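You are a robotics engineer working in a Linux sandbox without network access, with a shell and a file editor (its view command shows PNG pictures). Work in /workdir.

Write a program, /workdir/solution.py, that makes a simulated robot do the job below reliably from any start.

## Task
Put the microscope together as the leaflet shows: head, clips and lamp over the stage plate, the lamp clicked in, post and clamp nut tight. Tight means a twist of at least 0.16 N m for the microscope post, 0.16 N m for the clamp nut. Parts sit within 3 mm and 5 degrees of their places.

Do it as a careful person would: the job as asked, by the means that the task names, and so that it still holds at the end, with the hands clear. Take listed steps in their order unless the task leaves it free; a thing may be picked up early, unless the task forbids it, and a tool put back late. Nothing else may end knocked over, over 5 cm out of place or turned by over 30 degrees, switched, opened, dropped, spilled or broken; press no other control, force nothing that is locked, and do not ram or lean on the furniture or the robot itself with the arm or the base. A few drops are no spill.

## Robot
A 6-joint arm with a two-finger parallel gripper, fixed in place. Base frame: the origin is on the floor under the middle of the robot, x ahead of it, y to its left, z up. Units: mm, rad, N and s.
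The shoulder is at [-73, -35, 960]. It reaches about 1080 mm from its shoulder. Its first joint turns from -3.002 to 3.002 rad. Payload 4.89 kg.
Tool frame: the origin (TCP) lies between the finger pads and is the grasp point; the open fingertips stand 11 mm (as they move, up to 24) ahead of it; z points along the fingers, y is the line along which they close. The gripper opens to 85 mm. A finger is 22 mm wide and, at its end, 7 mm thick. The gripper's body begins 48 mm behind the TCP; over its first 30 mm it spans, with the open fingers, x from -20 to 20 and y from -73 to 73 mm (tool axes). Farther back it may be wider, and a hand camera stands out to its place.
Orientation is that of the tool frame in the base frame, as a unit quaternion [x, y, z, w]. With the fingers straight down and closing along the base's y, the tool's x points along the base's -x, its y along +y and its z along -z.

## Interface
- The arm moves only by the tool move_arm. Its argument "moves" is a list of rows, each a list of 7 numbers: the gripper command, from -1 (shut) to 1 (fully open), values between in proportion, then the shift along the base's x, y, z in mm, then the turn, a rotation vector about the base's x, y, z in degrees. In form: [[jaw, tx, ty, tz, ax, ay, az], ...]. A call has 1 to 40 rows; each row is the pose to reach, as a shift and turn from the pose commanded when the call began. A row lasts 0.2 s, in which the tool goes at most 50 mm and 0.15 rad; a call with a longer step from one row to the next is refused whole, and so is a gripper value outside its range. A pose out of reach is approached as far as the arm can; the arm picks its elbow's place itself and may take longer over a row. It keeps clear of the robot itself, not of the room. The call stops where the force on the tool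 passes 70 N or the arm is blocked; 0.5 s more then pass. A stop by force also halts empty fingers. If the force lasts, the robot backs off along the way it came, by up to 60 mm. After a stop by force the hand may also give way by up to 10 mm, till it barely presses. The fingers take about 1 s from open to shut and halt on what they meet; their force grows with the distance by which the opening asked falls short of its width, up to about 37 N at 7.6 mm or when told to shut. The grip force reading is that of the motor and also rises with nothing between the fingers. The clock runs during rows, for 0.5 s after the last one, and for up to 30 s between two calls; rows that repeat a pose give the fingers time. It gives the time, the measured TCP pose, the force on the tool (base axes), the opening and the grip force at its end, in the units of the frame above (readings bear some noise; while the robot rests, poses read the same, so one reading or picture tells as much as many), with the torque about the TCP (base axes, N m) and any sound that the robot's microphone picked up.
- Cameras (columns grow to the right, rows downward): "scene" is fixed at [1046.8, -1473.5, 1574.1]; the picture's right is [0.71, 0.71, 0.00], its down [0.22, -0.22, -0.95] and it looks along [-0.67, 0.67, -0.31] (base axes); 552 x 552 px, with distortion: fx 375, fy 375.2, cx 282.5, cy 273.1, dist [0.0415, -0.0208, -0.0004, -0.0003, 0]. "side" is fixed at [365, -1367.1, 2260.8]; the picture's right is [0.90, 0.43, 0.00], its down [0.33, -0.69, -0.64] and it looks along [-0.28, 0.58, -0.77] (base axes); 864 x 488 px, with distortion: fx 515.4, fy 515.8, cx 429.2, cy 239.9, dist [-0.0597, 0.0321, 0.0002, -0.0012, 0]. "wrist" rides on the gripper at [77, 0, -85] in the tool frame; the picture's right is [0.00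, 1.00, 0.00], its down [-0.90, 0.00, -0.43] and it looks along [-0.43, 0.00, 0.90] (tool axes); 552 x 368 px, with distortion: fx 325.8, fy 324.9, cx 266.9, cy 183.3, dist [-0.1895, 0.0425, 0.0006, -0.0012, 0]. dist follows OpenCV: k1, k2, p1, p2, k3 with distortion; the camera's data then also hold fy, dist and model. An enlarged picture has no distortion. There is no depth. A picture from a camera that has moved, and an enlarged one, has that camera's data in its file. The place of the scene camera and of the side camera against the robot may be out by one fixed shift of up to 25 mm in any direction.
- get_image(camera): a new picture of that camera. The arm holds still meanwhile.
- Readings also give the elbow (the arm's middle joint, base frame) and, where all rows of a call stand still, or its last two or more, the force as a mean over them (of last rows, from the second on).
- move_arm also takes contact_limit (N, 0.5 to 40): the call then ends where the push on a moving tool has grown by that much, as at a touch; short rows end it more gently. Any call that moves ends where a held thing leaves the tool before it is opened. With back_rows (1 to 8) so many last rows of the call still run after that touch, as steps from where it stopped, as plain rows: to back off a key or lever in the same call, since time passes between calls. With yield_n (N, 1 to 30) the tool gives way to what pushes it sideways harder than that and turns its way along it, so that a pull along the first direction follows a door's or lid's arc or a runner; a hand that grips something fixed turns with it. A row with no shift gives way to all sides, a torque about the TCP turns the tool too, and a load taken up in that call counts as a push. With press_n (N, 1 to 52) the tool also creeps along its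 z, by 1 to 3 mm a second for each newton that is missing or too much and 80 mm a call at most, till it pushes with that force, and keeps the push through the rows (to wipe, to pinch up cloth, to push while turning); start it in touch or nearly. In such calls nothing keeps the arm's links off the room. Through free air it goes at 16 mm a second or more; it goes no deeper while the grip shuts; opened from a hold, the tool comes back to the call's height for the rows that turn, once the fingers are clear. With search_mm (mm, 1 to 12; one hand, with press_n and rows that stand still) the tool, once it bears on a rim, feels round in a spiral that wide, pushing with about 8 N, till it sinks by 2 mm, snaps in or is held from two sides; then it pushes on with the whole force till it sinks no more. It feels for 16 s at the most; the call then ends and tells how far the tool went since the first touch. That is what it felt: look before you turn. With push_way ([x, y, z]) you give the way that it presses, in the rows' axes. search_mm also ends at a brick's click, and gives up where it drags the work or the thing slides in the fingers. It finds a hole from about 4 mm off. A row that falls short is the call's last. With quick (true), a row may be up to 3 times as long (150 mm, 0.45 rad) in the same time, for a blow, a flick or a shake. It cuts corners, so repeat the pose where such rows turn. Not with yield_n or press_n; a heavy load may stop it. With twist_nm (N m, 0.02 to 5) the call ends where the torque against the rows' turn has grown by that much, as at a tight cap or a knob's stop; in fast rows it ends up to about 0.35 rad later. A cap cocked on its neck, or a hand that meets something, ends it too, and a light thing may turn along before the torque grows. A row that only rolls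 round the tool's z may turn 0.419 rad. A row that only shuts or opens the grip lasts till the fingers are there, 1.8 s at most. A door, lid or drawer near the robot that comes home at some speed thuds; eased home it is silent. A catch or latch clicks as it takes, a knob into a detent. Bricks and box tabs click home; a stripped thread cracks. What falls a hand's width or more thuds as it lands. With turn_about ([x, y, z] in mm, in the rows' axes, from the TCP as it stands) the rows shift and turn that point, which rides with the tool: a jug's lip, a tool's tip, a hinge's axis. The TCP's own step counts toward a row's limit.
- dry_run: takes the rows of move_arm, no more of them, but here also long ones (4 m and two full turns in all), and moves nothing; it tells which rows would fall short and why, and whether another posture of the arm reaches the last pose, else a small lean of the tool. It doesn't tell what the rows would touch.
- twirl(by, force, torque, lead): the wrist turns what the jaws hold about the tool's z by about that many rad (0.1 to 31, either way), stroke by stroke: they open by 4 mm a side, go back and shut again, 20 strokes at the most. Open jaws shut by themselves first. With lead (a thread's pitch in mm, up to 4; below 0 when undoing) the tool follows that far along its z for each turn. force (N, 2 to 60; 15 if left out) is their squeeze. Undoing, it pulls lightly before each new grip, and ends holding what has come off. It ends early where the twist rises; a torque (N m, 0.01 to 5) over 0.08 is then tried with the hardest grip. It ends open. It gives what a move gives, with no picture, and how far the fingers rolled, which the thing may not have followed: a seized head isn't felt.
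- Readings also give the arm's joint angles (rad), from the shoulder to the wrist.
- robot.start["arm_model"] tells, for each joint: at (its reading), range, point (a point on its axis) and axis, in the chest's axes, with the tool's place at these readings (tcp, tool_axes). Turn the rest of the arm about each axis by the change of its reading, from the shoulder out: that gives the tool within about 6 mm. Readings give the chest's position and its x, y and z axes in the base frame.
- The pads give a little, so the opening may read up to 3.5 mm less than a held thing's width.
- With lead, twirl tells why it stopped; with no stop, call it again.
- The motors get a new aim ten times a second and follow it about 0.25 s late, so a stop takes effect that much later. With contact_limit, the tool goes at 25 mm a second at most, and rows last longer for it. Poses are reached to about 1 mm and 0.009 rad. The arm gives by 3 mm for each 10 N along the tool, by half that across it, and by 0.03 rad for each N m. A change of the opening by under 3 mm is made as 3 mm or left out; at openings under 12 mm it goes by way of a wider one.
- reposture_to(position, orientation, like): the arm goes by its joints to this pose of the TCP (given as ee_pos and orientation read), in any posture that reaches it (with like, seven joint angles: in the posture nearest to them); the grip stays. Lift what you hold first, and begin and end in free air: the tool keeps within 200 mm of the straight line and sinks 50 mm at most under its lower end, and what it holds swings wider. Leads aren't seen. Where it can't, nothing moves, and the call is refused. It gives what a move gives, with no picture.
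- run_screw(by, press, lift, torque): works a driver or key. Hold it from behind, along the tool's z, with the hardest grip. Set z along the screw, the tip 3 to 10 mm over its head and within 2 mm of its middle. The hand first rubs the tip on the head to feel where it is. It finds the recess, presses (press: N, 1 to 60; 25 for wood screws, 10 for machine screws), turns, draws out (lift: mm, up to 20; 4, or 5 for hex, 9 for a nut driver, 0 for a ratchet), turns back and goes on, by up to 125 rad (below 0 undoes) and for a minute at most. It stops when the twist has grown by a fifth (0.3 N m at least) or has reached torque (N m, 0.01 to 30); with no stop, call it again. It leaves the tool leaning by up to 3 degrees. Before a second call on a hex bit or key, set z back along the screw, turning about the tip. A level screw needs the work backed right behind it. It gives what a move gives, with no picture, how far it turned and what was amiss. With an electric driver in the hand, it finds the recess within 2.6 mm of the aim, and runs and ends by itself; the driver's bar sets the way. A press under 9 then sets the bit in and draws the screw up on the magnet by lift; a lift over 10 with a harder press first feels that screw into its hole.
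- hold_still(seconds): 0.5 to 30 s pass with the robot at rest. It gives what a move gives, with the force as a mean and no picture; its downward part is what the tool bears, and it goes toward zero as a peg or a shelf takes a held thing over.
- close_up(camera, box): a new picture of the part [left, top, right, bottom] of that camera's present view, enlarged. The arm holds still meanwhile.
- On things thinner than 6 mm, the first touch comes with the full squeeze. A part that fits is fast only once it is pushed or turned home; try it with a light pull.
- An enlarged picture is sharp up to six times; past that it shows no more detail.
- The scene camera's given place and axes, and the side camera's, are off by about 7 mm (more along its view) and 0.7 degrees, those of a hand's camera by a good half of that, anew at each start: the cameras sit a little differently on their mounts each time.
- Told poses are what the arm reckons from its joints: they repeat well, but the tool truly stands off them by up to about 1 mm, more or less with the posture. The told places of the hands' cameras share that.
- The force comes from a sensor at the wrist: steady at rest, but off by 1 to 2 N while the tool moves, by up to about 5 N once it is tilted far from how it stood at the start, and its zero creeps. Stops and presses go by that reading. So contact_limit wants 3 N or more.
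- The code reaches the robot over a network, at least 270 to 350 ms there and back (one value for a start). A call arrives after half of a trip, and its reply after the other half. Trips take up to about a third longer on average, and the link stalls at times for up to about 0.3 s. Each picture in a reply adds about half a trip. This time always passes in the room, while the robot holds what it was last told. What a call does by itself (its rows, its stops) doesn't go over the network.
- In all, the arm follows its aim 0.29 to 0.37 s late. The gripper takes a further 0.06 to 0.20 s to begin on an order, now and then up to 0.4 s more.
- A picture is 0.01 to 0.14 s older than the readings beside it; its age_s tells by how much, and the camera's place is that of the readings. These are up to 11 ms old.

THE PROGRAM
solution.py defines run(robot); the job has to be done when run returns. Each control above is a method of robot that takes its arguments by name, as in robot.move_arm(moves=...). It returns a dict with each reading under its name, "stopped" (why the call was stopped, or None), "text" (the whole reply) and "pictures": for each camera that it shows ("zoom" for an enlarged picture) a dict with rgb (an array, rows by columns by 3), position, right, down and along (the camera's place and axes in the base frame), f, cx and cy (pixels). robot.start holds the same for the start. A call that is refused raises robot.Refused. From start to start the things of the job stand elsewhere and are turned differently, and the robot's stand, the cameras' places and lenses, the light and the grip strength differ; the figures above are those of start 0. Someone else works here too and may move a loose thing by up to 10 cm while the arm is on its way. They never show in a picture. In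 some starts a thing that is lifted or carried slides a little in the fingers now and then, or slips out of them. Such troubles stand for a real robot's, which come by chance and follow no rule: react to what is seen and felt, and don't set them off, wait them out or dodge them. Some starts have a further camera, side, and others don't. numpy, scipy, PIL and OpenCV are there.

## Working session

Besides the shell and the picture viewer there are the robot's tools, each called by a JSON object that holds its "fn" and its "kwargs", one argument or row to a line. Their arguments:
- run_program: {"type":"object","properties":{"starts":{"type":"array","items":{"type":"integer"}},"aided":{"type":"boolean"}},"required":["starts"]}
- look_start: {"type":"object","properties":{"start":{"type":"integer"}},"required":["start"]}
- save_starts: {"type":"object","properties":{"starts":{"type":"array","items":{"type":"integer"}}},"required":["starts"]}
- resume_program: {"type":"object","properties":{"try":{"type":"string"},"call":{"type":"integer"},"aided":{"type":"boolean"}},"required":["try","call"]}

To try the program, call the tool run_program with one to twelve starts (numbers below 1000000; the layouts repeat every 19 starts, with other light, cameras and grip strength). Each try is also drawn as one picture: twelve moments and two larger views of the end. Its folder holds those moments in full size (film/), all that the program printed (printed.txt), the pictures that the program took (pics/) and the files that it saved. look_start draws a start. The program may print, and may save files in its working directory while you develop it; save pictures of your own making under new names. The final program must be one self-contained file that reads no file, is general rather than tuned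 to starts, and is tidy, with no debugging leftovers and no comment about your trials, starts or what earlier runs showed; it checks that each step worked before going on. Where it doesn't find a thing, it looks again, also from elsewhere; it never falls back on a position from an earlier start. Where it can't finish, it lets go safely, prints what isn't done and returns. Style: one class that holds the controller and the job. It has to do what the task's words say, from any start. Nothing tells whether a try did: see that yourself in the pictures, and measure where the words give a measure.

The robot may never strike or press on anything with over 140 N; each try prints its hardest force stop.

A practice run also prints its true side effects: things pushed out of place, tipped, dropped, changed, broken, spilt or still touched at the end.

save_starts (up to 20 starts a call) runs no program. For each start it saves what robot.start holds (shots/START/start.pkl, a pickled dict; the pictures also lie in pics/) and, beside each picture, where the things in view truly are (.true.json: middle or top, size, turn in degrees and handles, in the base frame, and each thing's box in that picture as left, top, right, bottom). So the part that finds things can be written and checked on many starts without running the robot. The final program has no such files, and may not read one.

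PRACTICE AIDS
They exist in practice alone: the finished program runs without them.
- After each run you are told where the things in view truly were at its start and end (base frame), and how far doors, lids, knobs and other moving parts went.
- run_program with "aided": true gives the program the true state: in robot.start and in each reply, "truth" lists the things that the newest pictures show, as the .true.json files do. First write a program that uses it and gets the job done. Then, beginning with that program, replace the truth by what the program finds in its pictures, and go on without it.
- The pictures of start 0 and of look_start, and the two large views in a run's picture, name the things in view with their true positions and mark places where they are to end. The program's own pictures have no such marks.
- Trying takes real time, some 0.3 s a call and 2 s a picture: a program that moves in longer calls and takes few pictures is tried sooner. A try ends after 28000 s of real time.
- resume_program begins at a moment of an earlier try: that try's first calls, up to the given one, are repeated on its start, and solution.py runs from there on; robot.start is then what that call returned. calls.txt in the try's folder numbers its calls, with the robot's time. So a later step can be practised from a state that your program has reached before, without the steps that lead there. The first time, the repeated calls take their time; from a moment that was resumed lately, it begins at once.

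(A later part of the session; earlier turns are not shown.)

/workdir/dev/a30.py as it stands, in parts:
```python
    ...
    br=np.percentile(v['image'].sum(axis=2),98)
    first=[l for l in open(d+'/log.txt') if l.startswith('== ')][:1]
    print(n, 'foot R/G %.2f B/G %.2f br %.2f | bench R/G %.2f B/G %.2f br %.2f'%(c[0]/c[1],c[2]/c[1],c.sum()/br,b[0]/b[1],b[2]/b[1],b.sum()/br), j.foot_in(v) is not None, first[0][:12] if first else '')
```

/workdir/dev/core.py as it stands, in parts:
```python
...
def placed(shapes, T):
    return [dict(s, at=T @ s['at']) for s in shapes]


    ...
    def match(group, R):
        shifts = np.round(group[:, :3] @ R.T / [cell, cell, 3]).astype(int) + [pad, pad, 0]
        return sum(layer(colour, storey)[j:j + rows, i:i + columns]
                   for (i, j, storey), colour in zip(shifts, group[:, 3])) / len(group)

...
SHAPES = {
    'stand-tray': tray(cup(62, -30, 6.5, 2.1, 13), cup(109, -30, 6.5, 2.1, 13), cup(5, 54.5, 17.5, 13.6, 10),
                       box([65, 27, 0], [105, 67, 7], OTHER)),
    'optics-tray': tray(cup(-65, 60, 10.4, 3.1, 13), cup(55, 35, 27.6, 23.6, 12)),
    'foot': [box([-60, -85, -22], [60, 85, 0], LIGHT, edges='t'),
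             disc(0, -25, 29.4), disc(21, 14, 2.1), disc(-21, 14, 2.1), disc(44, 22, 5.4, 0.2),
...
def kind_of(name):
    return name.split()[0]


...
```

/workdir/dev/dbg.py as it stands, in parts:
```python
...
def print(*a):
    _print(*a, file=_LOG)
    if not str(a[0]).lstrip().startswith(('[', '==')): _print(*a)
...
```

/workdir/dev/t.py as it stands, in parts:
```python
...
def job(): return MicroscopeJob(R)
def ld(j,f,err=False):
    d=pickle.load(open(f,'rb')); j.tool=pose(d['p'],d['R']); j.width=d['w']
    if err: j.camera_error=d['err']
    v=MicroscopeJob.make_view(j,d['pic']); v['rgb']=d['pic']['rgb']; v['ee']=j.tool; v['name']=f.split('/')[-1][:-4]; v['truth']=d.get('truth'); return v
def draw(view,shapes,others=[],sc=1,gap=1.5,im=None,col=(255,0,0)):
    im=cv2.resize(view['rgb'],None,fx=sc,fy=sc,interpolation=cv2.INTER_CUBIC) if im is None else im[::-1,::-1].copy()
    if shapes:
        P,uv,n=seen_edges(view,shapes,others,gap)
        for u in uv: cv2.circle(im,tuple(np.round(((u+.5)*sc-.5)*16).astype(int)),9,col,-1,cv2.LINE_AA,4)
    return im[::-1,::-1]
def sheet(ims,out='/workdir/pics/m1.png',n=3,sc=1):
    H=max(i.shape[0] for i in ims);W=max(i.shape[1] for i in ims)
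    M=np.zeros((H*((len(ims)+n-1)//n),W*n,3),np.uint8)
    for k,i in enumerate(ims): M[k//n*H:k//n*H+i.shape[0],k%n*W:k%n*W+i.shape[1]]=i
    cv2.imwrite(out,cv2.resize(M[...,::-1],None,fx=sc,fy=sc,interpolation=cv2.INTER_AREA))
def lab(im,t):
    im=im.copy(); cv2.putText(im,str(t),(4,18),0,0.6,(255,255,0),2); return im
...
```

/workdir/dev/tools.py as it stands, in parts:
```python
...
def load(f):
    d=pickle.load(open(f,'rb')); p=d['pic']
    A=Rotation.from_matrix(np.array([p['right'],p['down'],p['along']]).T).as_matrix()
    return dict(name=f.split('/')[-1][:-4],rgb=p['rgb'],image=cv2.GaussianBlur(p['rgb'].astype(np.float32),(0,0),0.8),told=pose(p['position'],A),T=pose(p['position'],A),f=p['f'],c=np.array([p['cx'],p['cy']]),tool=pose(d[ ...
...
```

{"fn": "run_program", "kwargs": {
  "starts": [125,57,59,63,65,67],
  "aided": true
}}

```text
start 125: the program ran to its end; ended at 1819 s after 741 calls; force stops 0; side effects: none; picture: runs/042_start125/film.png
truly, at the start (base frame, mm): round stage plate middle [159.0, 788.0, 754.0], turned -45.0 degrees; stage clip middle [69.0, 769.0, 752.0], turned -39.0 degrees; stage clip middle [109.0, 706.0, 758.0], turned -45.0 degrees; stop ring middle [78.0, 808.0, 750.0], turned -128.0 degrees; focus arm middle [14.0, 877.0, 764.0], turned -45.0 degrees; microscope head middle [473.0, 476.0, 797.0], turned -48.0 degrees; eyepiece middle [314.0, 521.0, 766.0], turned -48.0 degrees; eyepiece middle [381.0, 418.0, 766.0], turned -66.0 degrees; spot lamp middle [363.0, 525.0, 752.0], turned -147.0 degrees; microscope post middle [110.0, 852.0, 811.0], turned -45.0 degrees; clamp nut middle [39.0, 773.0, 753.0], turned -69.0 degrees; blue parts tray middle [411.0, 495.0, 748.0], turned -48.0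 degrees; microscope foot middle [251.0, 661.0, 759.0], turned -45.0 degrees
truly, at the end (base frame, mm): round stage plate middle [234.0, 644.0, 762.0], turned -54.0 degrees; stage clip middle [201.0, 734.0, 751.0], turned -56.0 degrees; stage clip middle [162.0, 682.0, 748.0], turned -13.0 degrees; stop ring middle [78.0, 808.0, 750.0], turned -128.0 degrees; focus arm middle [14.0, 877.0, 764.0], turned -45.0 degrees; microscope head middle [473.0, 476.0, 797.0], turned -48.0 degrees; eyepiece middle [186.0, 639.0, 784.0], turned -50.0 degrees; eyepiece middle [381.0, 418.0, 766.0], turned -66.0 degrees; spot lamp middle [287.0, 645.0, 788.0], turned -45.0 degrees; microscope post middle [238.0, 680.0, 775.0], turned -3.0 degrees; clamp nut middle [338.0, 592.0, 756.0], turned 23.0 degrees; blue parts tray middle [67.0, 817.0, 748.0], turned -45.0 degrees; microscope foot middle [251.0, 661.0, 759.0], turned -45.0 degrees
plate: dropped on purpose
clip 1: dropped on purpose
clip 1: there is no way to grip it
clip 1: there is no way to grip it
clip 1: there is no way to grip it
clip 1: there is no way to grip it
GIVEN UP clip 1 the clip 1 could not be fitted
clip 2: dropped on purpose
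clip 2: dropped on purpose
clip 2: the fingers met something on their way to it
clip 2: the fingers did not close on it as they should
clip 2: the fingers did not close on it as they should
clip 2: the fingers did not close on it as they should
clip 2: the fingers did not close on it as they should
clip 2: there is no way to grip it
GIVEN UP clip 2 the clip 2 could not be fitted
lamp: dropped on purpose
lamp: dropped on purpose
post: dropped on purpose
post: it cannot be found
post: it cannot be found
post: it cannot be found
Stopped: the post could not be fitted.
Not done: clip 1, clip 2, post, ring, arm, nut, head, eyepiece 1, eyepiece 2.

start 57: the program ran to its end; ended at 2887 s after 1088 calls; force stops 0; side effects: none; picture: runs/042_start57/film.png
truly, at the start (base frame, mm): round stage plate middle [187.0, 823.0, 754.0], turned -47.0 degrees; stage clip middle [103.0, 776.0, 758.0], turned -47.0 degrees; stage clip middle [134.0, 742.0, 758.0], turned -47.0 degrees; stop ring middle [89.0, 841.0, 750.0], turned -47.0 degrees; focus arm middle [46.0, 917.0, 764.0], turned -47.0 degrees; microscope head middle [438.0, 439.0, 797.0], turned -87.0 degrees; eyepiece middle [350.0, 553.0, 766.0], turned -46.0 degrees; eyepiece middle [395.0, 506.0, 766.0], turned -46.0 degrees; spot lamp middle [421.0, 542.0, 752.0], turned -84.0 degrees; microscope post middle [140.0, 888.0, 811.0], turned -47.0 degrees; clamp nut middle [47.0, 802.0, 753.0], turned -47.0 degrees; blue parts tray middle [448.0, 530.0, 748.0], turned -46.0 degrees; microscope foot middle [286.0, 696.0, 759.0], turned -45.0 degrees
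truly, at the end (base frame, mm): round stage plate middle [268.0, 679.0, 762.0], turned -49.0 degrees; stage clip middle [164.0, 841.0, 753.0], turned -158.0 degrees; stage clip middle [298.0, 679.0, 763.0], turned -45.0 degrees; stop ring middle [328.0, 737.0, 842.0], turned -149.0 degrees; focus arm middle [295.0, 703.0, 867.0], turned -43.0 degrees; microscope head middle [269.0, 677.0, 887.0], turned -45.0 degrees; eyepiece middle [239.0, 685.0, 935.0], turned -45.0 degrees; eyepiece middle [278.0, 646.0, 934.0], turned -89.0 degrees; spot lamp middle [272.0, 656.0, 773.0], turned -13.0 degrees; microscope post middle [327.0, 738.0, 833.0], turned -41.0 degrees; clamp nut middle [82.0, 850.0, 753.0], turned -131.0 degrees; microscope foot middle [286.0, 697.0, 759.0], turned -45.0 degrees; blue parts tray middle [96.0, 855.0, 748.0], turned -47.0 degrees; microscope leaflet middle [502.0, 890.0, 873.0], turned -49.0 degrees
clip 1: dropped on purpose
clip 1: there is no way to grip it
clip 1: there is no way to grip it
clip 1: there is no way to grip it
clip 1: there is no way to grip it
GIVEN UP clip 1 the clip 1 could not be fitted
clip 2: dropped on purpose
lamp: dropped on purpose
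lamp: it cannot be found
lamp: there is no way to grip it
lamp: there is no way to grip it
GIVEN UP lamp the lamp could not be fitted
post: dropped on purpose
ring: dropped on purpose
arm: dropped on purpose
nut: dropped on purpose
nut: it does not go into its place
nut: it does not go into its place
nut: it does not go into its place
nut: it does not go into its place
nut: it does not go into its place
nut: it has been moved
nut: it does not go into its place
GIVEN UP nut the nut could not be fitted
head: dropped on purpose
eyepiece 1: dropped on purpose
Not done: clip 1, lamp, nut.

start 59: the program ran to its end; ended at 2000 s after 773 calls; force stops 0; side effects: none; picture: runs/042_start59/film.png
truly, at the start (base frame, mm): round stage plate middle [265.0, 682.0, 754.0], turned -45.0 degrees; stage clip middle [215.0, 600.0, 758.0], turned -45.0 degrees; stop ring middle [166.0, 696.0, 750.0], turned -45.0 degrees; focus arm middle [120.0, 771.0, 764.0], turned -45.0 degrees; microscope head middle [570.0, 419.0, 797.0], turned -170.0 degrees; eyepiece middle [418.0, 393.0, 766.0], turned -44.0 degrees; eyepiece middle [539.0, 313.0, 766.0], turned 71.0 degrees; spot lamp middle [501.0, 462.0, 783.0], turned -44.0 degrees; microscope post middle [216.0, 746.0, 811.0], turned -45.0 degrees; clamp nut middle [126.0, 656.0, 753.0], turned -45.0 degrees; blue parts tray middle [517.0, 374.0, 748.0], turned -44.0 degrees; microscope foot middle [357.0, 555.0, 759.0], turned -45.0 degrees; microscope leaflet middle [584.0, 747.0, 873.0], turned -48.0 degrees
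truly, at the end (base frame, mm): round stage plate middle [339.0, 538.0, 762.0], turned -107.0 degrees; stage clip middle [182.0, 560.0, 755.0], turned 80.0 degrees; stop ring middle [166.0, 697.0, 750.0], turned -45.0 degrees; focus arm middle [115.0, 781.0, 764.0], turned -49.0 degrees; microscope head middle [570.0, 419.0, 797.0], turned -170.0 degrees; eyepiece middle [418.0, 393.0, 766.0], turned -44.0 degrees; eyepiece middle [539.0, 313.0, 766.0], turned 71.0 degrees; spot lamp middle [435.0, 489.0, 750.0], turned -62.0 degrees; microscope post middle [329.0, 820.0, 753.0], turned -113.0 degrees; clamp nut middle [126.0, 656.0, 753.0], turned -45.0 degrees; blue parts tray middle [517.0, 374.0, 748.0], turned -44.0 degrees
plate: dropped on purpose
clip 1: dropped on purpose
clip 1: there is no way to grip it
clip 1: there is no way to grip it
clip 1: there is no way to grip it
clip 1: there is no way to grip it
GIVEN UP clip 1 the clip 1 could not be fitted
clip 2: dropped on purpose
clip 2: there is no way to grip it
clip 2: there is no way to grip it
clip 2: there is no way to grip it
clip 2: there is no way to grip it
GIVEN UP clip 2 the clip 2 could not be fitted
lamp: dropped on purpose
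lamp: there is no way to grip it
lamp: there is no way to grip it
lamp: there is no way to grip it
lamp: there is no way to grip it
GIVEN UP lamp the lamp could not be fitted
post: dropped on purpose
post: it cannot be found
post: it cannot be found
post: it cannot be found
Stopped: the post could not be fitted.
Not done: clip 1, clip 2, lamp, post, ring, arm, nut, head, eyepiece 1, eyepiece 2.

start 63: the program ran to its end; ended at 1434 s after 518 calls; force stops 0; side effects: none; picture: runs/042_start63/film.png
truly, at the start (base frame, mm): round stage plate middle [547.0, 449.0, 754.0], turned -104.0 degrees; stage clip middle [462.0, 495.0, 758.0], turned -104.0 degrees; stage clip middle [451.0, 450.0, 758.0], turned -104.0 degrees; stop ring middle [509.0, 542.0, 750.0], turned -104.0 degrees; focus arm middle [550.0, 619.0, 764.0], turned -104.0 degrees; microscope head middle [570.0, 65.0, 797.0], turned 105.0 degrees; eyepiece middle [438.0, 100.0, 766.0], turned -76.0 degrees; eyepiece middle [502.0, 78.0, 766.0], turned 113.0 degrees; spot lamp middle [484.0, -6.0, 752.0], turned -165.0 degrees; microscope post middle [577.0, 524.0, 811.0], turned -104.0 degrees; clamp nut middle [454.0, 556.0, 753.0], turned -104.0 degrees; blue parts tray middle [512.0, 31.0, 748.0], turned -76.0 degrees; microscope foot middle [545.0, 290.0, 759.0], turned -90.0 degrees; microscope leaflet middle [806.0, 287.0, 873.0], turned -84.0 degrees
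truly, at the end (base frame, mm): round stage plate middle [520.0, 290.0, 762.0], turned -122.0 degrees; stage clip middle [502.0, 510.0, 749.0], turned -92.0 degrees; stage clip middle [540.0, 310.0, 763.0], turned -89.0 degrees; stop ring middle [603.0, 290.0, 842.0], turned 90.0 degrees; focus arm middle [559.0, 406.0, 768.0], turned -63.0 degrees; microscope head middle [570.0, 65.0, 797.0], turned 105.0 degrees; eyepiece middle [438.0, 100.0, 766.0], turned -76.0 degrees; eyepiece middle [502.0, 78.0, 766.0], turned 113.0 degrees; spot lamp middle [560.0, 253.0, 788.0], turned -91.0 degrees; microscope post middle [603.0, 290.0, 833.0], turned -92.0 degrees; clamp nut middle [454.0, 555.0, 753.0], turned -104.0 degrees; microscope foot middle [545.0, 290.0, 759.0], turned -90.0 degrees; blue parts tray middle [525.0, 542.0, 748.0], turned -105.0 degrees; microscope leaflet middle [806.0, 287.0, 873.0], turned -84.0 degrees
plate: dropped on purpose
clip 1: dropped on purpose
clip 2: dropped on purpose
clip 2: there is no way to grip it
clip 2: there is no way to grip it
clip 2: there is no way to grip it
clip 2: there is no way to grip it
GIVEN UP clip 2 the clip 2 could not be fitted
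lamp: dropped on purpose
lamp: it slipped out of the fingers
lamp: there is no way to grip it
post: dropped on purpose
ring: dropped on purpose
arm: dropped on purpose
arm: there is no way to grip it
arm: there is no way to grip it
arm: there is no way to grip it
arm: there is no way to grip it
Stopped: the arm could not be fitted.
Not done: clip 2, arm, nut, head, eyepiece 1, eyepiece 2.

start 65: the program ran to its end; ended at 1939 s after 731 calls; force stops 0; side effects: none; picture: runs/042_start65/film.png
truly, at the start (base frame, mm): round stage plate middle [231.0, 720.0, 754.0], turned -43.0 degrees; stage clip middle [149.0, 667.0, 758.0], turned -43.0 degrees; stage clip middle [183.0, 636.0, 758.0], turned -43.0 degrees; stop ring middle [141.0, 717.0, 750.0], turned 132.0 degrees; focus arm middle [83.0, 804.0, 764.0], turned -43.0 degrees; microscope head middle [501.0, 344.0, 797.0], turned 65.0 degrees; eyepiece middle [382.0, 427.0, 766.0], turned -41.0 degrees; eyepiece middle [414.0, 391.0, 766.0], turned 132.0 degrees; spot lamp middle [450.0, 445.0, 752.0], turned 149.0 degrees; microscope post middle [180.0, 782.0, 811.0], turned -43.0 degrees; clamp nut middle [92.0, 690.0, 753.0], turned -43.0 degrees; blue parts tray middle [482.0, 414.0, 748.0], turned -41.0 degrees; microscope foot middle [322.0, 590.0, 759.0], turned -45.0 degrees
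truly, at the end (base frame, mm): round stage plate middle [304.0, 573.0, 762.0], turned -143.0 degrees; stage clip middle [333.0, 572.0, 763.0], turned -45.0 degrees; stage clip middle [303.0, 602.0, 763.0], turned -45.0 degrees; stop ring middle [363.0, 631.0, 842.0], turned 165.0 degrees; focus arm middle [330.0, 598.0, 867.0], turned -44.0 degrees; microscope head middle [322.0, 494.0, 796.0], turned -40.0 degrees; eyepiece middle [382.0, 426.0, 766.0], turned -40.0 degrees; eyepiece middle [415.0, 391.0, 766.0], turned 132.0 degrees; spot lamp middle [251.0, 536.0, 760.0], turned -4.0 degrees; microscope post middle [363.0, 631.0, 833.0], turned -35.0 degrees; clamp nut middle [342.0, 660.0, 771.0], turned 159.0 degrees; microscope foot middle [322.0, 590.0, 759.0], turned -45.0 degrees; blue parts tray middle [483.0, 413.0, 748.0], turned -40.0 degrees
plate: dropped on purpose
clip 1: dropped on purpose
clip 2: dropped on purpose
lamp: dropped on purpose
lamp: there is no way to grip it
lamp: there is no way to grip it
lamp: there is no way to grip it
lamp: there is no way to grip it
GIVEN UP lamp the lamp could not be fitted
post: dropped on purpose
ring: dropped on purpose
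arm: dropped on purpose
nut: dropped on purpose
nut: there is no way to grip it
nut: there is no way to grip it
nut: there is no way to grip it
nut: there is no way to grip it
GIVEN UP nut the nut could not be fitted
head: dropped on purpose
head: the fingers did not close on it as they should
head: the fingers did not close on it as they should
head: the fingers did not close on it as they should
head: the fingers did not close on it as they should
head: the fingers did not close on it as they should
head: the fingers did not close on it as they should
head: the fingers did not close on it as they should
Stopped: the head could not be fitted.
Not done: lamp, nut, head, eyepiece 1, eyepiece 2.

start 67: the program ran to its end; ended at 1598 s after 614 calls; force stops 0; side effects: none; picture: runs/042_start67/film.png
truly, at the start (base frame, mm): round stage plate middle [230.0, 788.0, 754.0], turned -45.0 degrees; stage clip middle [147.0, 738.0, 758.0], turned -45.0 degrees; stage clip middle [180.0, 706.0, 758.0], turned -45.0 degrees; stop ring middle [131.0, 803.0, 750.0], turned -45.0 degrees; focus arm middle [85.0, 877.0, 764.0], turned -45.0 degrees; microscope head middle [540.0, 462.0, 797.0], turned -45.0 degrees; eyepiece middle [378.0, 499.0, 766.0], turned -45.0 degrees; eyepiece middle [397.0, 457.0, 766.0], turned -39.0 degrees; microscope post middle [180.0, 852.0, 811.0], turned -45.0 degrees; clamp nut middle [91.0, 762.0, 753.0], turned -45.0 degrees
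truly, at the end (base frame, mm): round stage plate middle [304.0, 643.0, 762.0], turned 58.0 degrees; stage clip middle [324.0, 651.0, 772.0], turned 109.0 degrees; stage clip middle [210.0, 708.0, 749.0], turned -118.0 degrees; stop ring middle [363.0, 701.0, 842.0], turned -19.0 degrees; focus arm middle [244.0, 746.0, 766.0], turned 173.0 degrees; microscope head middle [540.0, 463.0, 797.0], turned -45.0 degrees; eyepiece middle [378.0, 499.0, 766.0], turned -45.0 degrees; eyepiece middle [397.0, 457.0, 766.0], turned -39.0 degrees; spot lamp middle [358.0, 644.0, 788.0], turned -44.0 degrees; microscope post middle [363.0, 702.0, 833.0], turned 2.0 degrees; clamp nut middle [92.0, 763.0, 753.0], turned -44.0 degrees; microscope foot middle [322.0, 661.0, 759.0], turned -45.0 degrees; blue parts tray middle [139.0, 818.0, 748.0], turned -44.0 degrees; microscope leaflet middle [521.0, 871.0, 873.0], turned -38.0 degrees
plate: dropped on purpose
plate: it has been moved
clip 1: dropped on purpose
clip 1: there is no way to grip it
clip 1: there is no way to grip it
clip 1: there is no way to grip it
clip 1: there is no way to grip it
GIVEN UP clip 1 the clip 1 could not be fitted
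clip 2: dropped on purpose
clip 2: there is no way to grip it
clip 2: there is no way to grip it
clip 2: there is no way to grip it
clip 2: there is no way to grip it
GIVEN UP clip 2 the clip 2 could not be fitted
lamp: dropped on purpose
lamp: it slipped out of the fingers
post: dropped on purpose
ring: dropped on purpose
arm: dropped on purpose
arm: there is no way to grip it
arm: there is no way to grip it
arm: there is no way to grip it
arm: there is no way to grip it
Stopped: the arm could not be fitted.
Not done: clip 1, clip 2, arm, nut, head, eyepiece 1, eyepiece 2.
```

```bash
cd /workdir/dev; cat vw.py; cat > fails.py <<'EOF'
# fails.py run-prefix : last close picture of each part that was given up
from t import *
import sys,re
j=job(); ims=[]
for d in sorted(glob.glob(f'/workdir/runs/{sys.argv[1]}*')):
    L=open(d+'/log.txt').read().split('\n')
    for i,l in enumerate(L):
        m=re.match(r'(GIVEN UP .* the|Stopped: the) (.*) could not',l)
        if not m: continue
        n=m[2]; ms=[x for x in L[:i] if re.match(rf'\[\d+\] measure {n} ',x)]
        x=ms[-1]; c=int(x[1:x.index(']')])
        f=sorted(glob.glob(d+'/v*.pkl'),key=lambda f:int(re.search(r'/v(\d+)',f)[1])); f=[g for g in f if int(re.search(r'/v(\d+)',g)[1])<=c][-1]
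        v=ld(j,f,True); th=pickle.load(open(f,'rb'))['things']
        im=draw(v,placed(SHAPES[kind_of(n)],th[n]) if n in th else [],gap=3)
        im=cv2.resize(im,(414,276)); ims.append(lab(im,f"{d.split('start')[-1]} {n} {c}"))
        print(d.split('/')[-1],x[:130])
sheet(ims,n=4)
EOF
python fails.py 042
```

```text
from t import *
import sys
j=job(); ims=[]
d=sys.argv[1]; ov=sys.argv[2]=='1'
for a in sys.argv[3:]:
  for f in sorted(glob.glob(f'/workdir/runs/{d}/v{a}*.pkl')):
    D=pickle.load(open(f,'rb')); v=ld(j,f,True); th=dict(D['things'])
    if D['held']: th[D['held']]=j.tool@D['grasp']
    sh=[s for k,T in th.items() for s in placed(SHAPES[kind_of(k)],T)]
    ims.append(lab(draw(v,sh if ov else None,v['hand'],gap=2),v['name']))
sheet(ims,n=3 if len(ims)!=4 else 2,sc=1 if len(ims)<10 else 0.8)
042_start125 [138] measure clip 1 0.66 [ 0.3  0.1 -0. ] [ 0.1  0.1 -0.1] at [225.7 676.9 767.1] tilt 101
042_start125 [265] measure clip 2 0.63 [0.1 0.2 6. ] [  11.3 -106.3  130.4] at [207.2 731.6 750.9] tilt 91
042_start125 [734] measure post 0.22 [  5.6  -5.8 113.3] [   0.  -178.8   -8.7] at [440.2 134.3 753.8] tilt 90
042_start57 [113] measure clip 1 0.57 [-0.4  0.   0.2] [ 0.  -0.3  0.1] at [167.1 840.5 755.4] tilt 103
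042_start57 [356] measure lamp 0.49 [-10.  -44.1  52.4] [ -5.7 148.3  68.2] at [271.7 629.9 751.7] tilt 98
042_start57 [841] measure nut 0.73 [-0.2  0.2  0.3] [0. 0. 0.] at [ 82.5 849.8 757.1] tilt 0
042_start59 [136] measure clip 1 0.68 [ 0.  -0.   0.2] [0.1 0.5 0.2] at [299.2 616.1 747.9] tilt 111
042_start59 [290] measure clip 2 0.66 [-0.7  0.2  0.1] [ 0.3  0.4 -1. ] at [182.1 558.7 752.8] tilt 90
042_start59 [389] measure lamp 0.70 [0.1 0.  0.1] [ 0.  -0.2  0.2] at [435.3 489.5 750.6] tilt 88
042_start59 [772] measure post 0.23 [-0.7 -7.5 -0.5] [ 2.2 -0.5  0. ] at [480.3 102.5 746.3] tilt 93
042_start63 [200] measure clip 2 0.70 [ 1.5 -0.2 -0.6] [ 0.   0.4 -0.9] at [505.1 507.7 754.6] tilt 99
042_start63 [517] measure arm 0.62 [-0.1  0.   1. ] [ 0.5  0.8 -0.2] at [560.1 405.4 762.7] tilt 175
042_start65 [287] measure lamp 0.69 [ 2.4 -0.9 -0.6] [-5.  -3.3 -0.4] at [263.5 542.  749.7] tilt 88
042_start65 [562] measure nut 1.00 [-0.1  0.2 -0. ] [-0.1  0.  -0. ] at [348.6 662.4 748.2] tilt 178
042_start65 [719] measure head 0.80 [-0.5  0.2  0.1] [0.1 0.  0. ] at [322.7 494.8 795.8] tilt 28
042_start67 [166] measure clip 1 0.70 [ 0.4 -0.3 -0. ] [-0.1 -0.3  0. ] at [207.4 706.5 750.2] tilt 89
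042_start67 [235] measure clip 2 0.60 [ 1.5 -0.1  0.9] [ 0.9 -8.5 -2.8] at [337.9 660.6 770.8] tilt 103
042_start67 [613] measure arm 0.76 [-0.4  0.1  0.2] [0.1 0.  0.1] at [244.5 746.4 767.2] tilt 166
```

View /workdir/pics/m1.png

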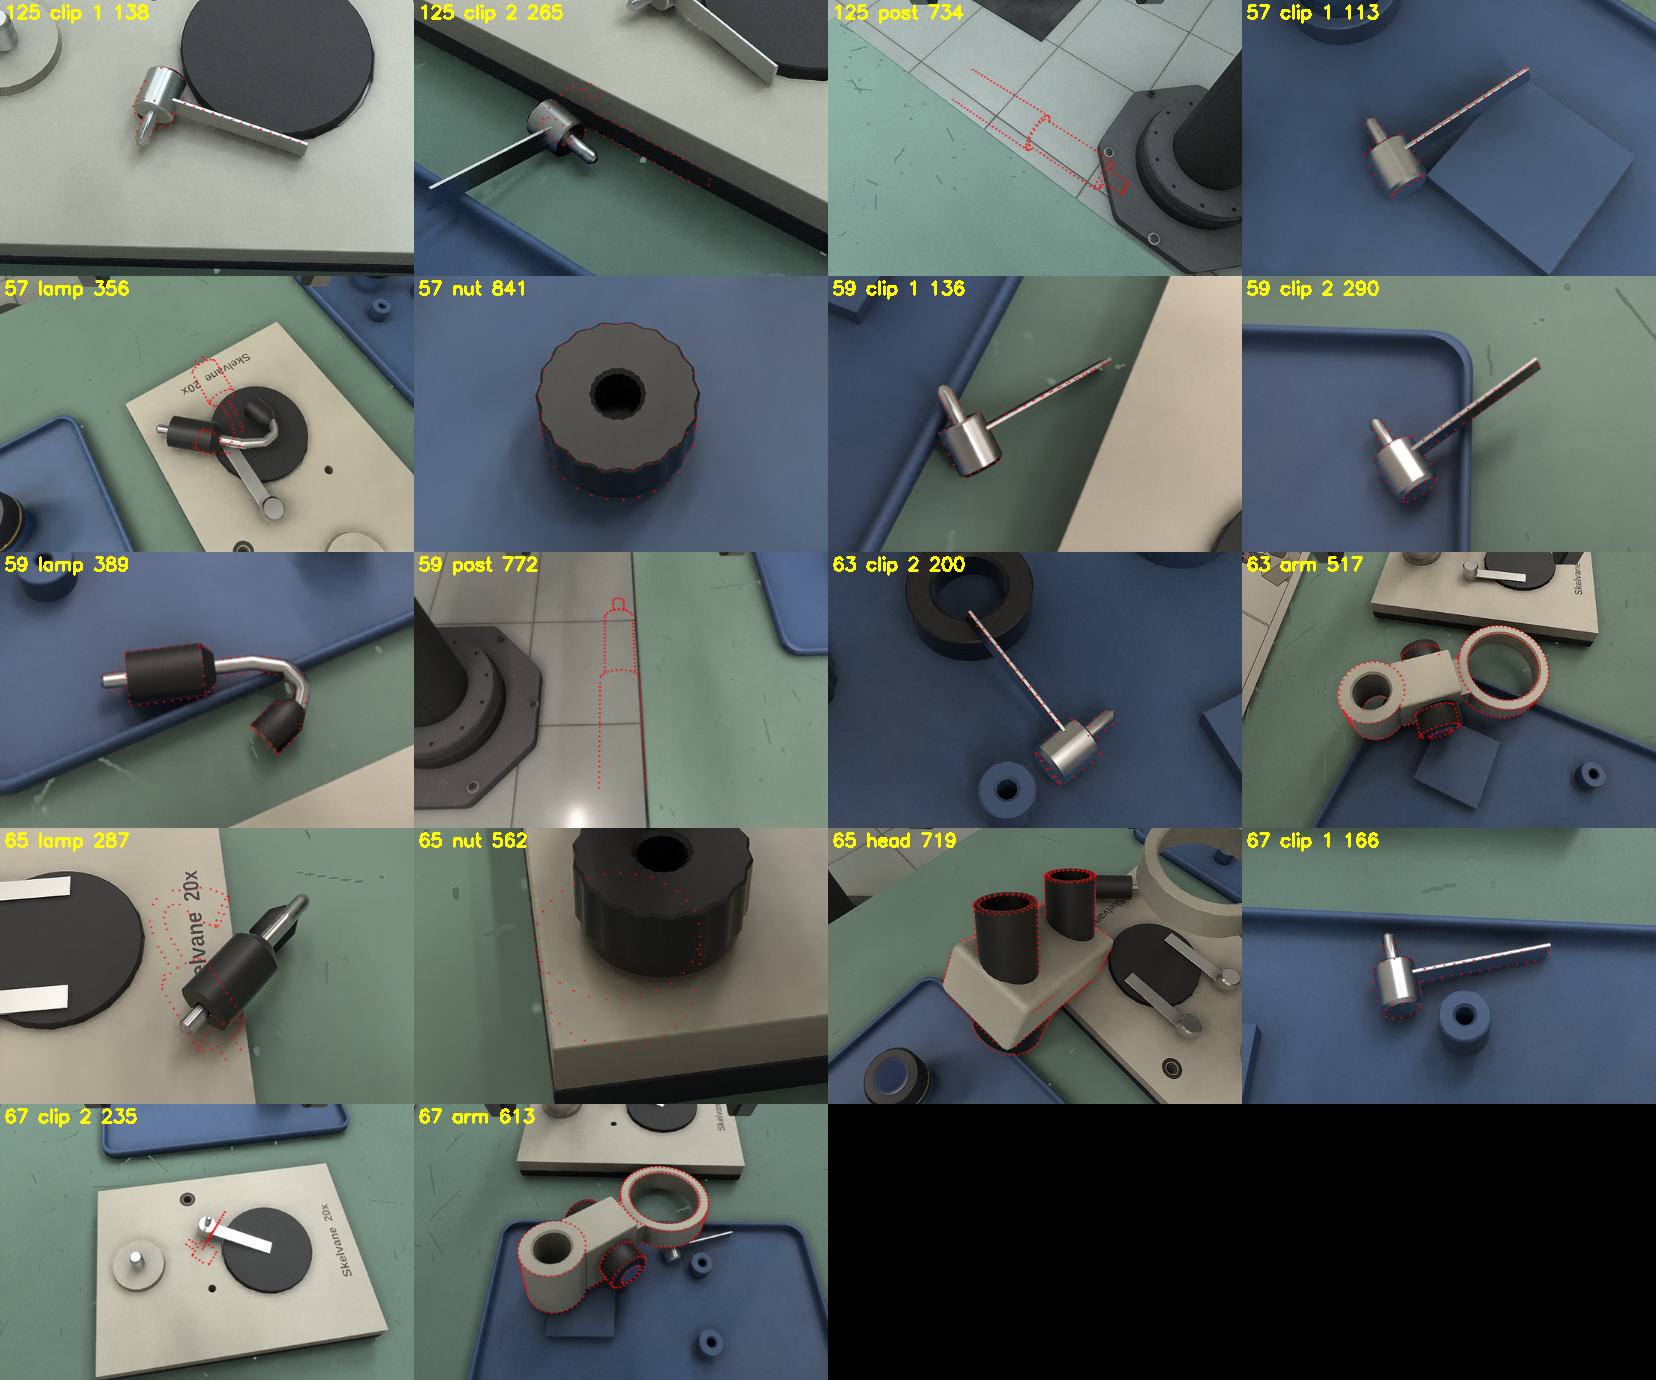

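```bash
cd /workdir/runs; sed -n '/DROP head/,$p' 042_start65/log.txt | cut -c1-150 | head -16; echo; sed -n '/DROP post/,$p' 042_start125/log.txt | cut -c1-130 | grep -v "^   " | head -14; echo;  sed -n '/DROP lamp/,$p' 042_start57/log.txt | cut -c1-130 | grep -v "^   "| head -12; echo; for d in 042*; do echo "## $d"; awk '/DROP/{printf "\n%s %s: ", $3,($4=="row"?"":$4); f=1} /\] plan /{if(f) printf "%s ", ($5=="cost"?$4:$5)} /measure/{if(f==1 && $NF ~ /^[0-9]+$/){printf "(tilt %s) ", $NF; f=2}} /^==/{f=0} /GIVEN|Stopped/{printf "FAIL"}' $d/log.txt | tr '\n' '|'; echo; done
```

```text
[584] DROP head row 20/29 at [334.5 533.7 969.2]
head: dropped on purpose
[589] foot foot 0.82 [ 0.1 -0.1  0. ] [-0.   0.  -0.1] at [321.9 590.6 758.6] tilt 0
[595] search head 0.15  at [330.5 487.3 785. ] tilt 61
[605] measure head 0.82 [39.3  1.5 49.9] [  2.8 -88.7   3.1] at [323.5 491.4 795.9] tilt 28
[609] measure arm 0.72 GOAL [0.1 0.3 0.1] [1.1 0.5 0.5]
[609] plan head floor cost 3.5 lean (32 60) w 50 held 16.0 play 6 6
[612] before head 0.78 [ 0.2 -0.1 -0.1] [ 0.1 -0.1  0. ] at [323.5 491.2 795.9] tilt 28
[613] down head 0.00 [ 0.1 -0.3 -0.3] [-0.1 -0.   0.1] F=[0.2 0.4 1.9]
head: the fingers did not close on it as they should
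[620] foot foot 0.89 [-0.4  0.1  0. ] [-0.   0.  -0.1] at [321.6 591.  758.6] tilt 0
[624] measure head 0.80 [-0.1  0.3  0. ] [ 0.1 -0.1  0.1] at [323.6 491.7 795.8] tilt 28
[628] measure arm 0.74 GOAL [-0.2  0.3 -0. ] [1.1 0.6 0.6]
[628] plan head floor cost 3.9 lean (32 60) w 50 held 16.0 play 6 6
[631] before head 0.86 [ 1.1 -0.1 -0. ] [ 0.2 -0.4  0.5] at [323.9 491.1 796.1] tilt 28
[632] down head 0.00 [-0.1 -0.5 -0. ] [ 0.1 -0.1  0. ] F=[ 0.3 -0.1  1.2]

[379] DROP post row 10/14 at [292.5 701.9 863.9]
post: dropped on purpose
[384] foot foot 0.92 [-0.1  0.1 -0. ] [0.  0.  0.1] at [251.1 661.5 757.9] tilt 0
[394] measure post 0.16 GOAL [-0.2 -0.9  2.4] [-0.4  0.3 -0. ]
[400] search post 0.13  at [479.1 697.4 772.4] tilt 91
[410] measure post 0.21 [ 54.7 -17.6  61.5] [ -1.2 -70.3  -0.1] at [484.7 715.5 755.7] tilt 89
[416] search post 0.11  at [453.6 709.9 772.8] tilt 91
[422] search post 0.12  at [ 10.  565.7 826.5] tilt 1
[428] search post 0.09  at [471.2 692.4 756.4] tilt 89
[434] search post 0.0
[440] search post 0.15  at [318.5 587.2 806.5] tilt 0
[450] measure post 0.15 [-1.9 -0.7  0.5] [0.1 0.2 0.5] at [316.9 586.3 807. ] tilt 0
[456] search post 0.17  at [-41.9 628.2 809.6] tilt 0
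[466] measure post 0.27 [42.7  7.5 12.9] [ 76.8 -55.8 -56. ] at [-62.8 640.5 756.1] tilt 90

[201] DROP lamp row 21/24 at [323.5 680.6 817.2]
lamp: dropped on purpose
[206] foot foot 0.97 [ 0.3  0.2 -0. ] [ 0.  0. -0.] at [287.5 696.7 759.2] tilt 0
[216] measure lamp 0.12 GOAL [ 0.6 -6.8  0.5] [-7.9 -2.3  2. ]
[222] search lamp 0.20  at [282.7 647.3 777.6] tilt 7
[232] measure lamp 0.42 [-16.5  -2.3  -0.2] [117.9  -7.7 126.1] at [273.4 628.9 755.6] tilt 88
[238] search lamp 0.18  at [276.7 646.3 779.5] tilt 5
[248] measure lamp 0.45 [-13.5   6.9  -1.9] [ 98.2 -24.7  99.6] at [272.1 629.5 753.6] tilt 87
[254] search lamp 0.16  at [271.  643.1 781.6] tilt 4
[264] measure lamp 0.38 [-20.7   7.7  -2.8] [14.7 91.9 -4.5] at [271.1 638.8 751.4] tilt 89
[270] search lamp 0.0
[276] search lamp 0.11  at [279.2 374.2 781.8] tilt 3

## 042_start125
|plate : (tilt 1) goal |clip 1: (tilt 107) FAIL|nut : (tilt 168) flip |clip 2: (tilt 88) floor floor floor floor floor FAIL|eyepiece 1: (tilt 90) floor |lamp : (tilt 90) goal goal |post : (tilt 89) FAIL
## 042_start57
|clip 1: (tilt 104) FAIL|clip 2: goal |lamp : (tilt 88) FAIL|post : (tilt 90) floor floor goal |ring : (tilt 13) goal |arm : (tilt 0) goal |nut : (tilt 0) goal goal goal goal goal goal goal FAIL|head : (tilt 0) goal |eyepiece 1: (tilt 92) floor goal 
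## 042_start59
|plate : |clip 1: (tilt 107) FAIL|clip 2: floor (tilt 89) FAIL|lamp : (tilt 88) FAIL|post : (tilt 85) FAIL
## 042_start63
|plate : |clip 1: (tilt 18) goal |clip 2: (tilt 98) FAIL|lamp : (tilt 90) floor floor goal goal |post : (tilt 0) goal |ring : (tilt 0) goal |arm : (tilt 174) FAIL
## 042_start65
|plate : (tilt 19) goal |clip 1: goal |clip 2: (tilt 136) flip goal |lamp : (tilt 86) FAIL|post : (tilt 0) goal |ring : (tilt 0) goal |arm : (tilt 0) goal |nut : (tilt 178) FAIL|head : (tilt 28) floor floor floor floor floor floor floor FAIL
## 042_start67
|plate : (tilt 18) goal goal |clip 1: (tilt 91) FAIL|clip 2: (tilt 102) FAIL|lamp : (tilt 90) floor goal holder goal goal |post : (tilt 100) floor floor goal |ring : (tilt 0) goal |arm : (tilt 166) FAIL
```

```bash
cd /workdir/dev; python - <<'EOF'
from t import *
j=job(); ims=[]
for d,pre in (('042_start125','v384'),('042_start125','v39[0-4]'),('042_start59','v4[0-1]'),('042_start65','v61[2]'),('042_start65','v62[4]'),('042_start57','v206')):
    for f in sorted(glob.glob(f'/workdir/runs/{d}/{pre}*.pkl'))[:3]:
        v=ld(j,f,True); ims.append(lab(cv2.resize(draw(v,None),(414,276)),d[9:]+' '+v['name']))
sheet(ims,n=4)
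EOF
sed -n '/DROP head/,$p' /workdir/runs/042_start65/log.txt | grep "^   " | head -3 | cut -c1-200;  grep -n "" /workdir/runs/042_start65/calls.txt | sed -n 612,617p | cut -c1-250
```

```text
612:612 1615.0 s close_up
613:613 1619.1 s move_arm
614:614 1621.3 s move_arm
615:615 1622.8 s move_arm
616:616 1625.4 s move_arm
617:617 1630.0 s move_arm
```

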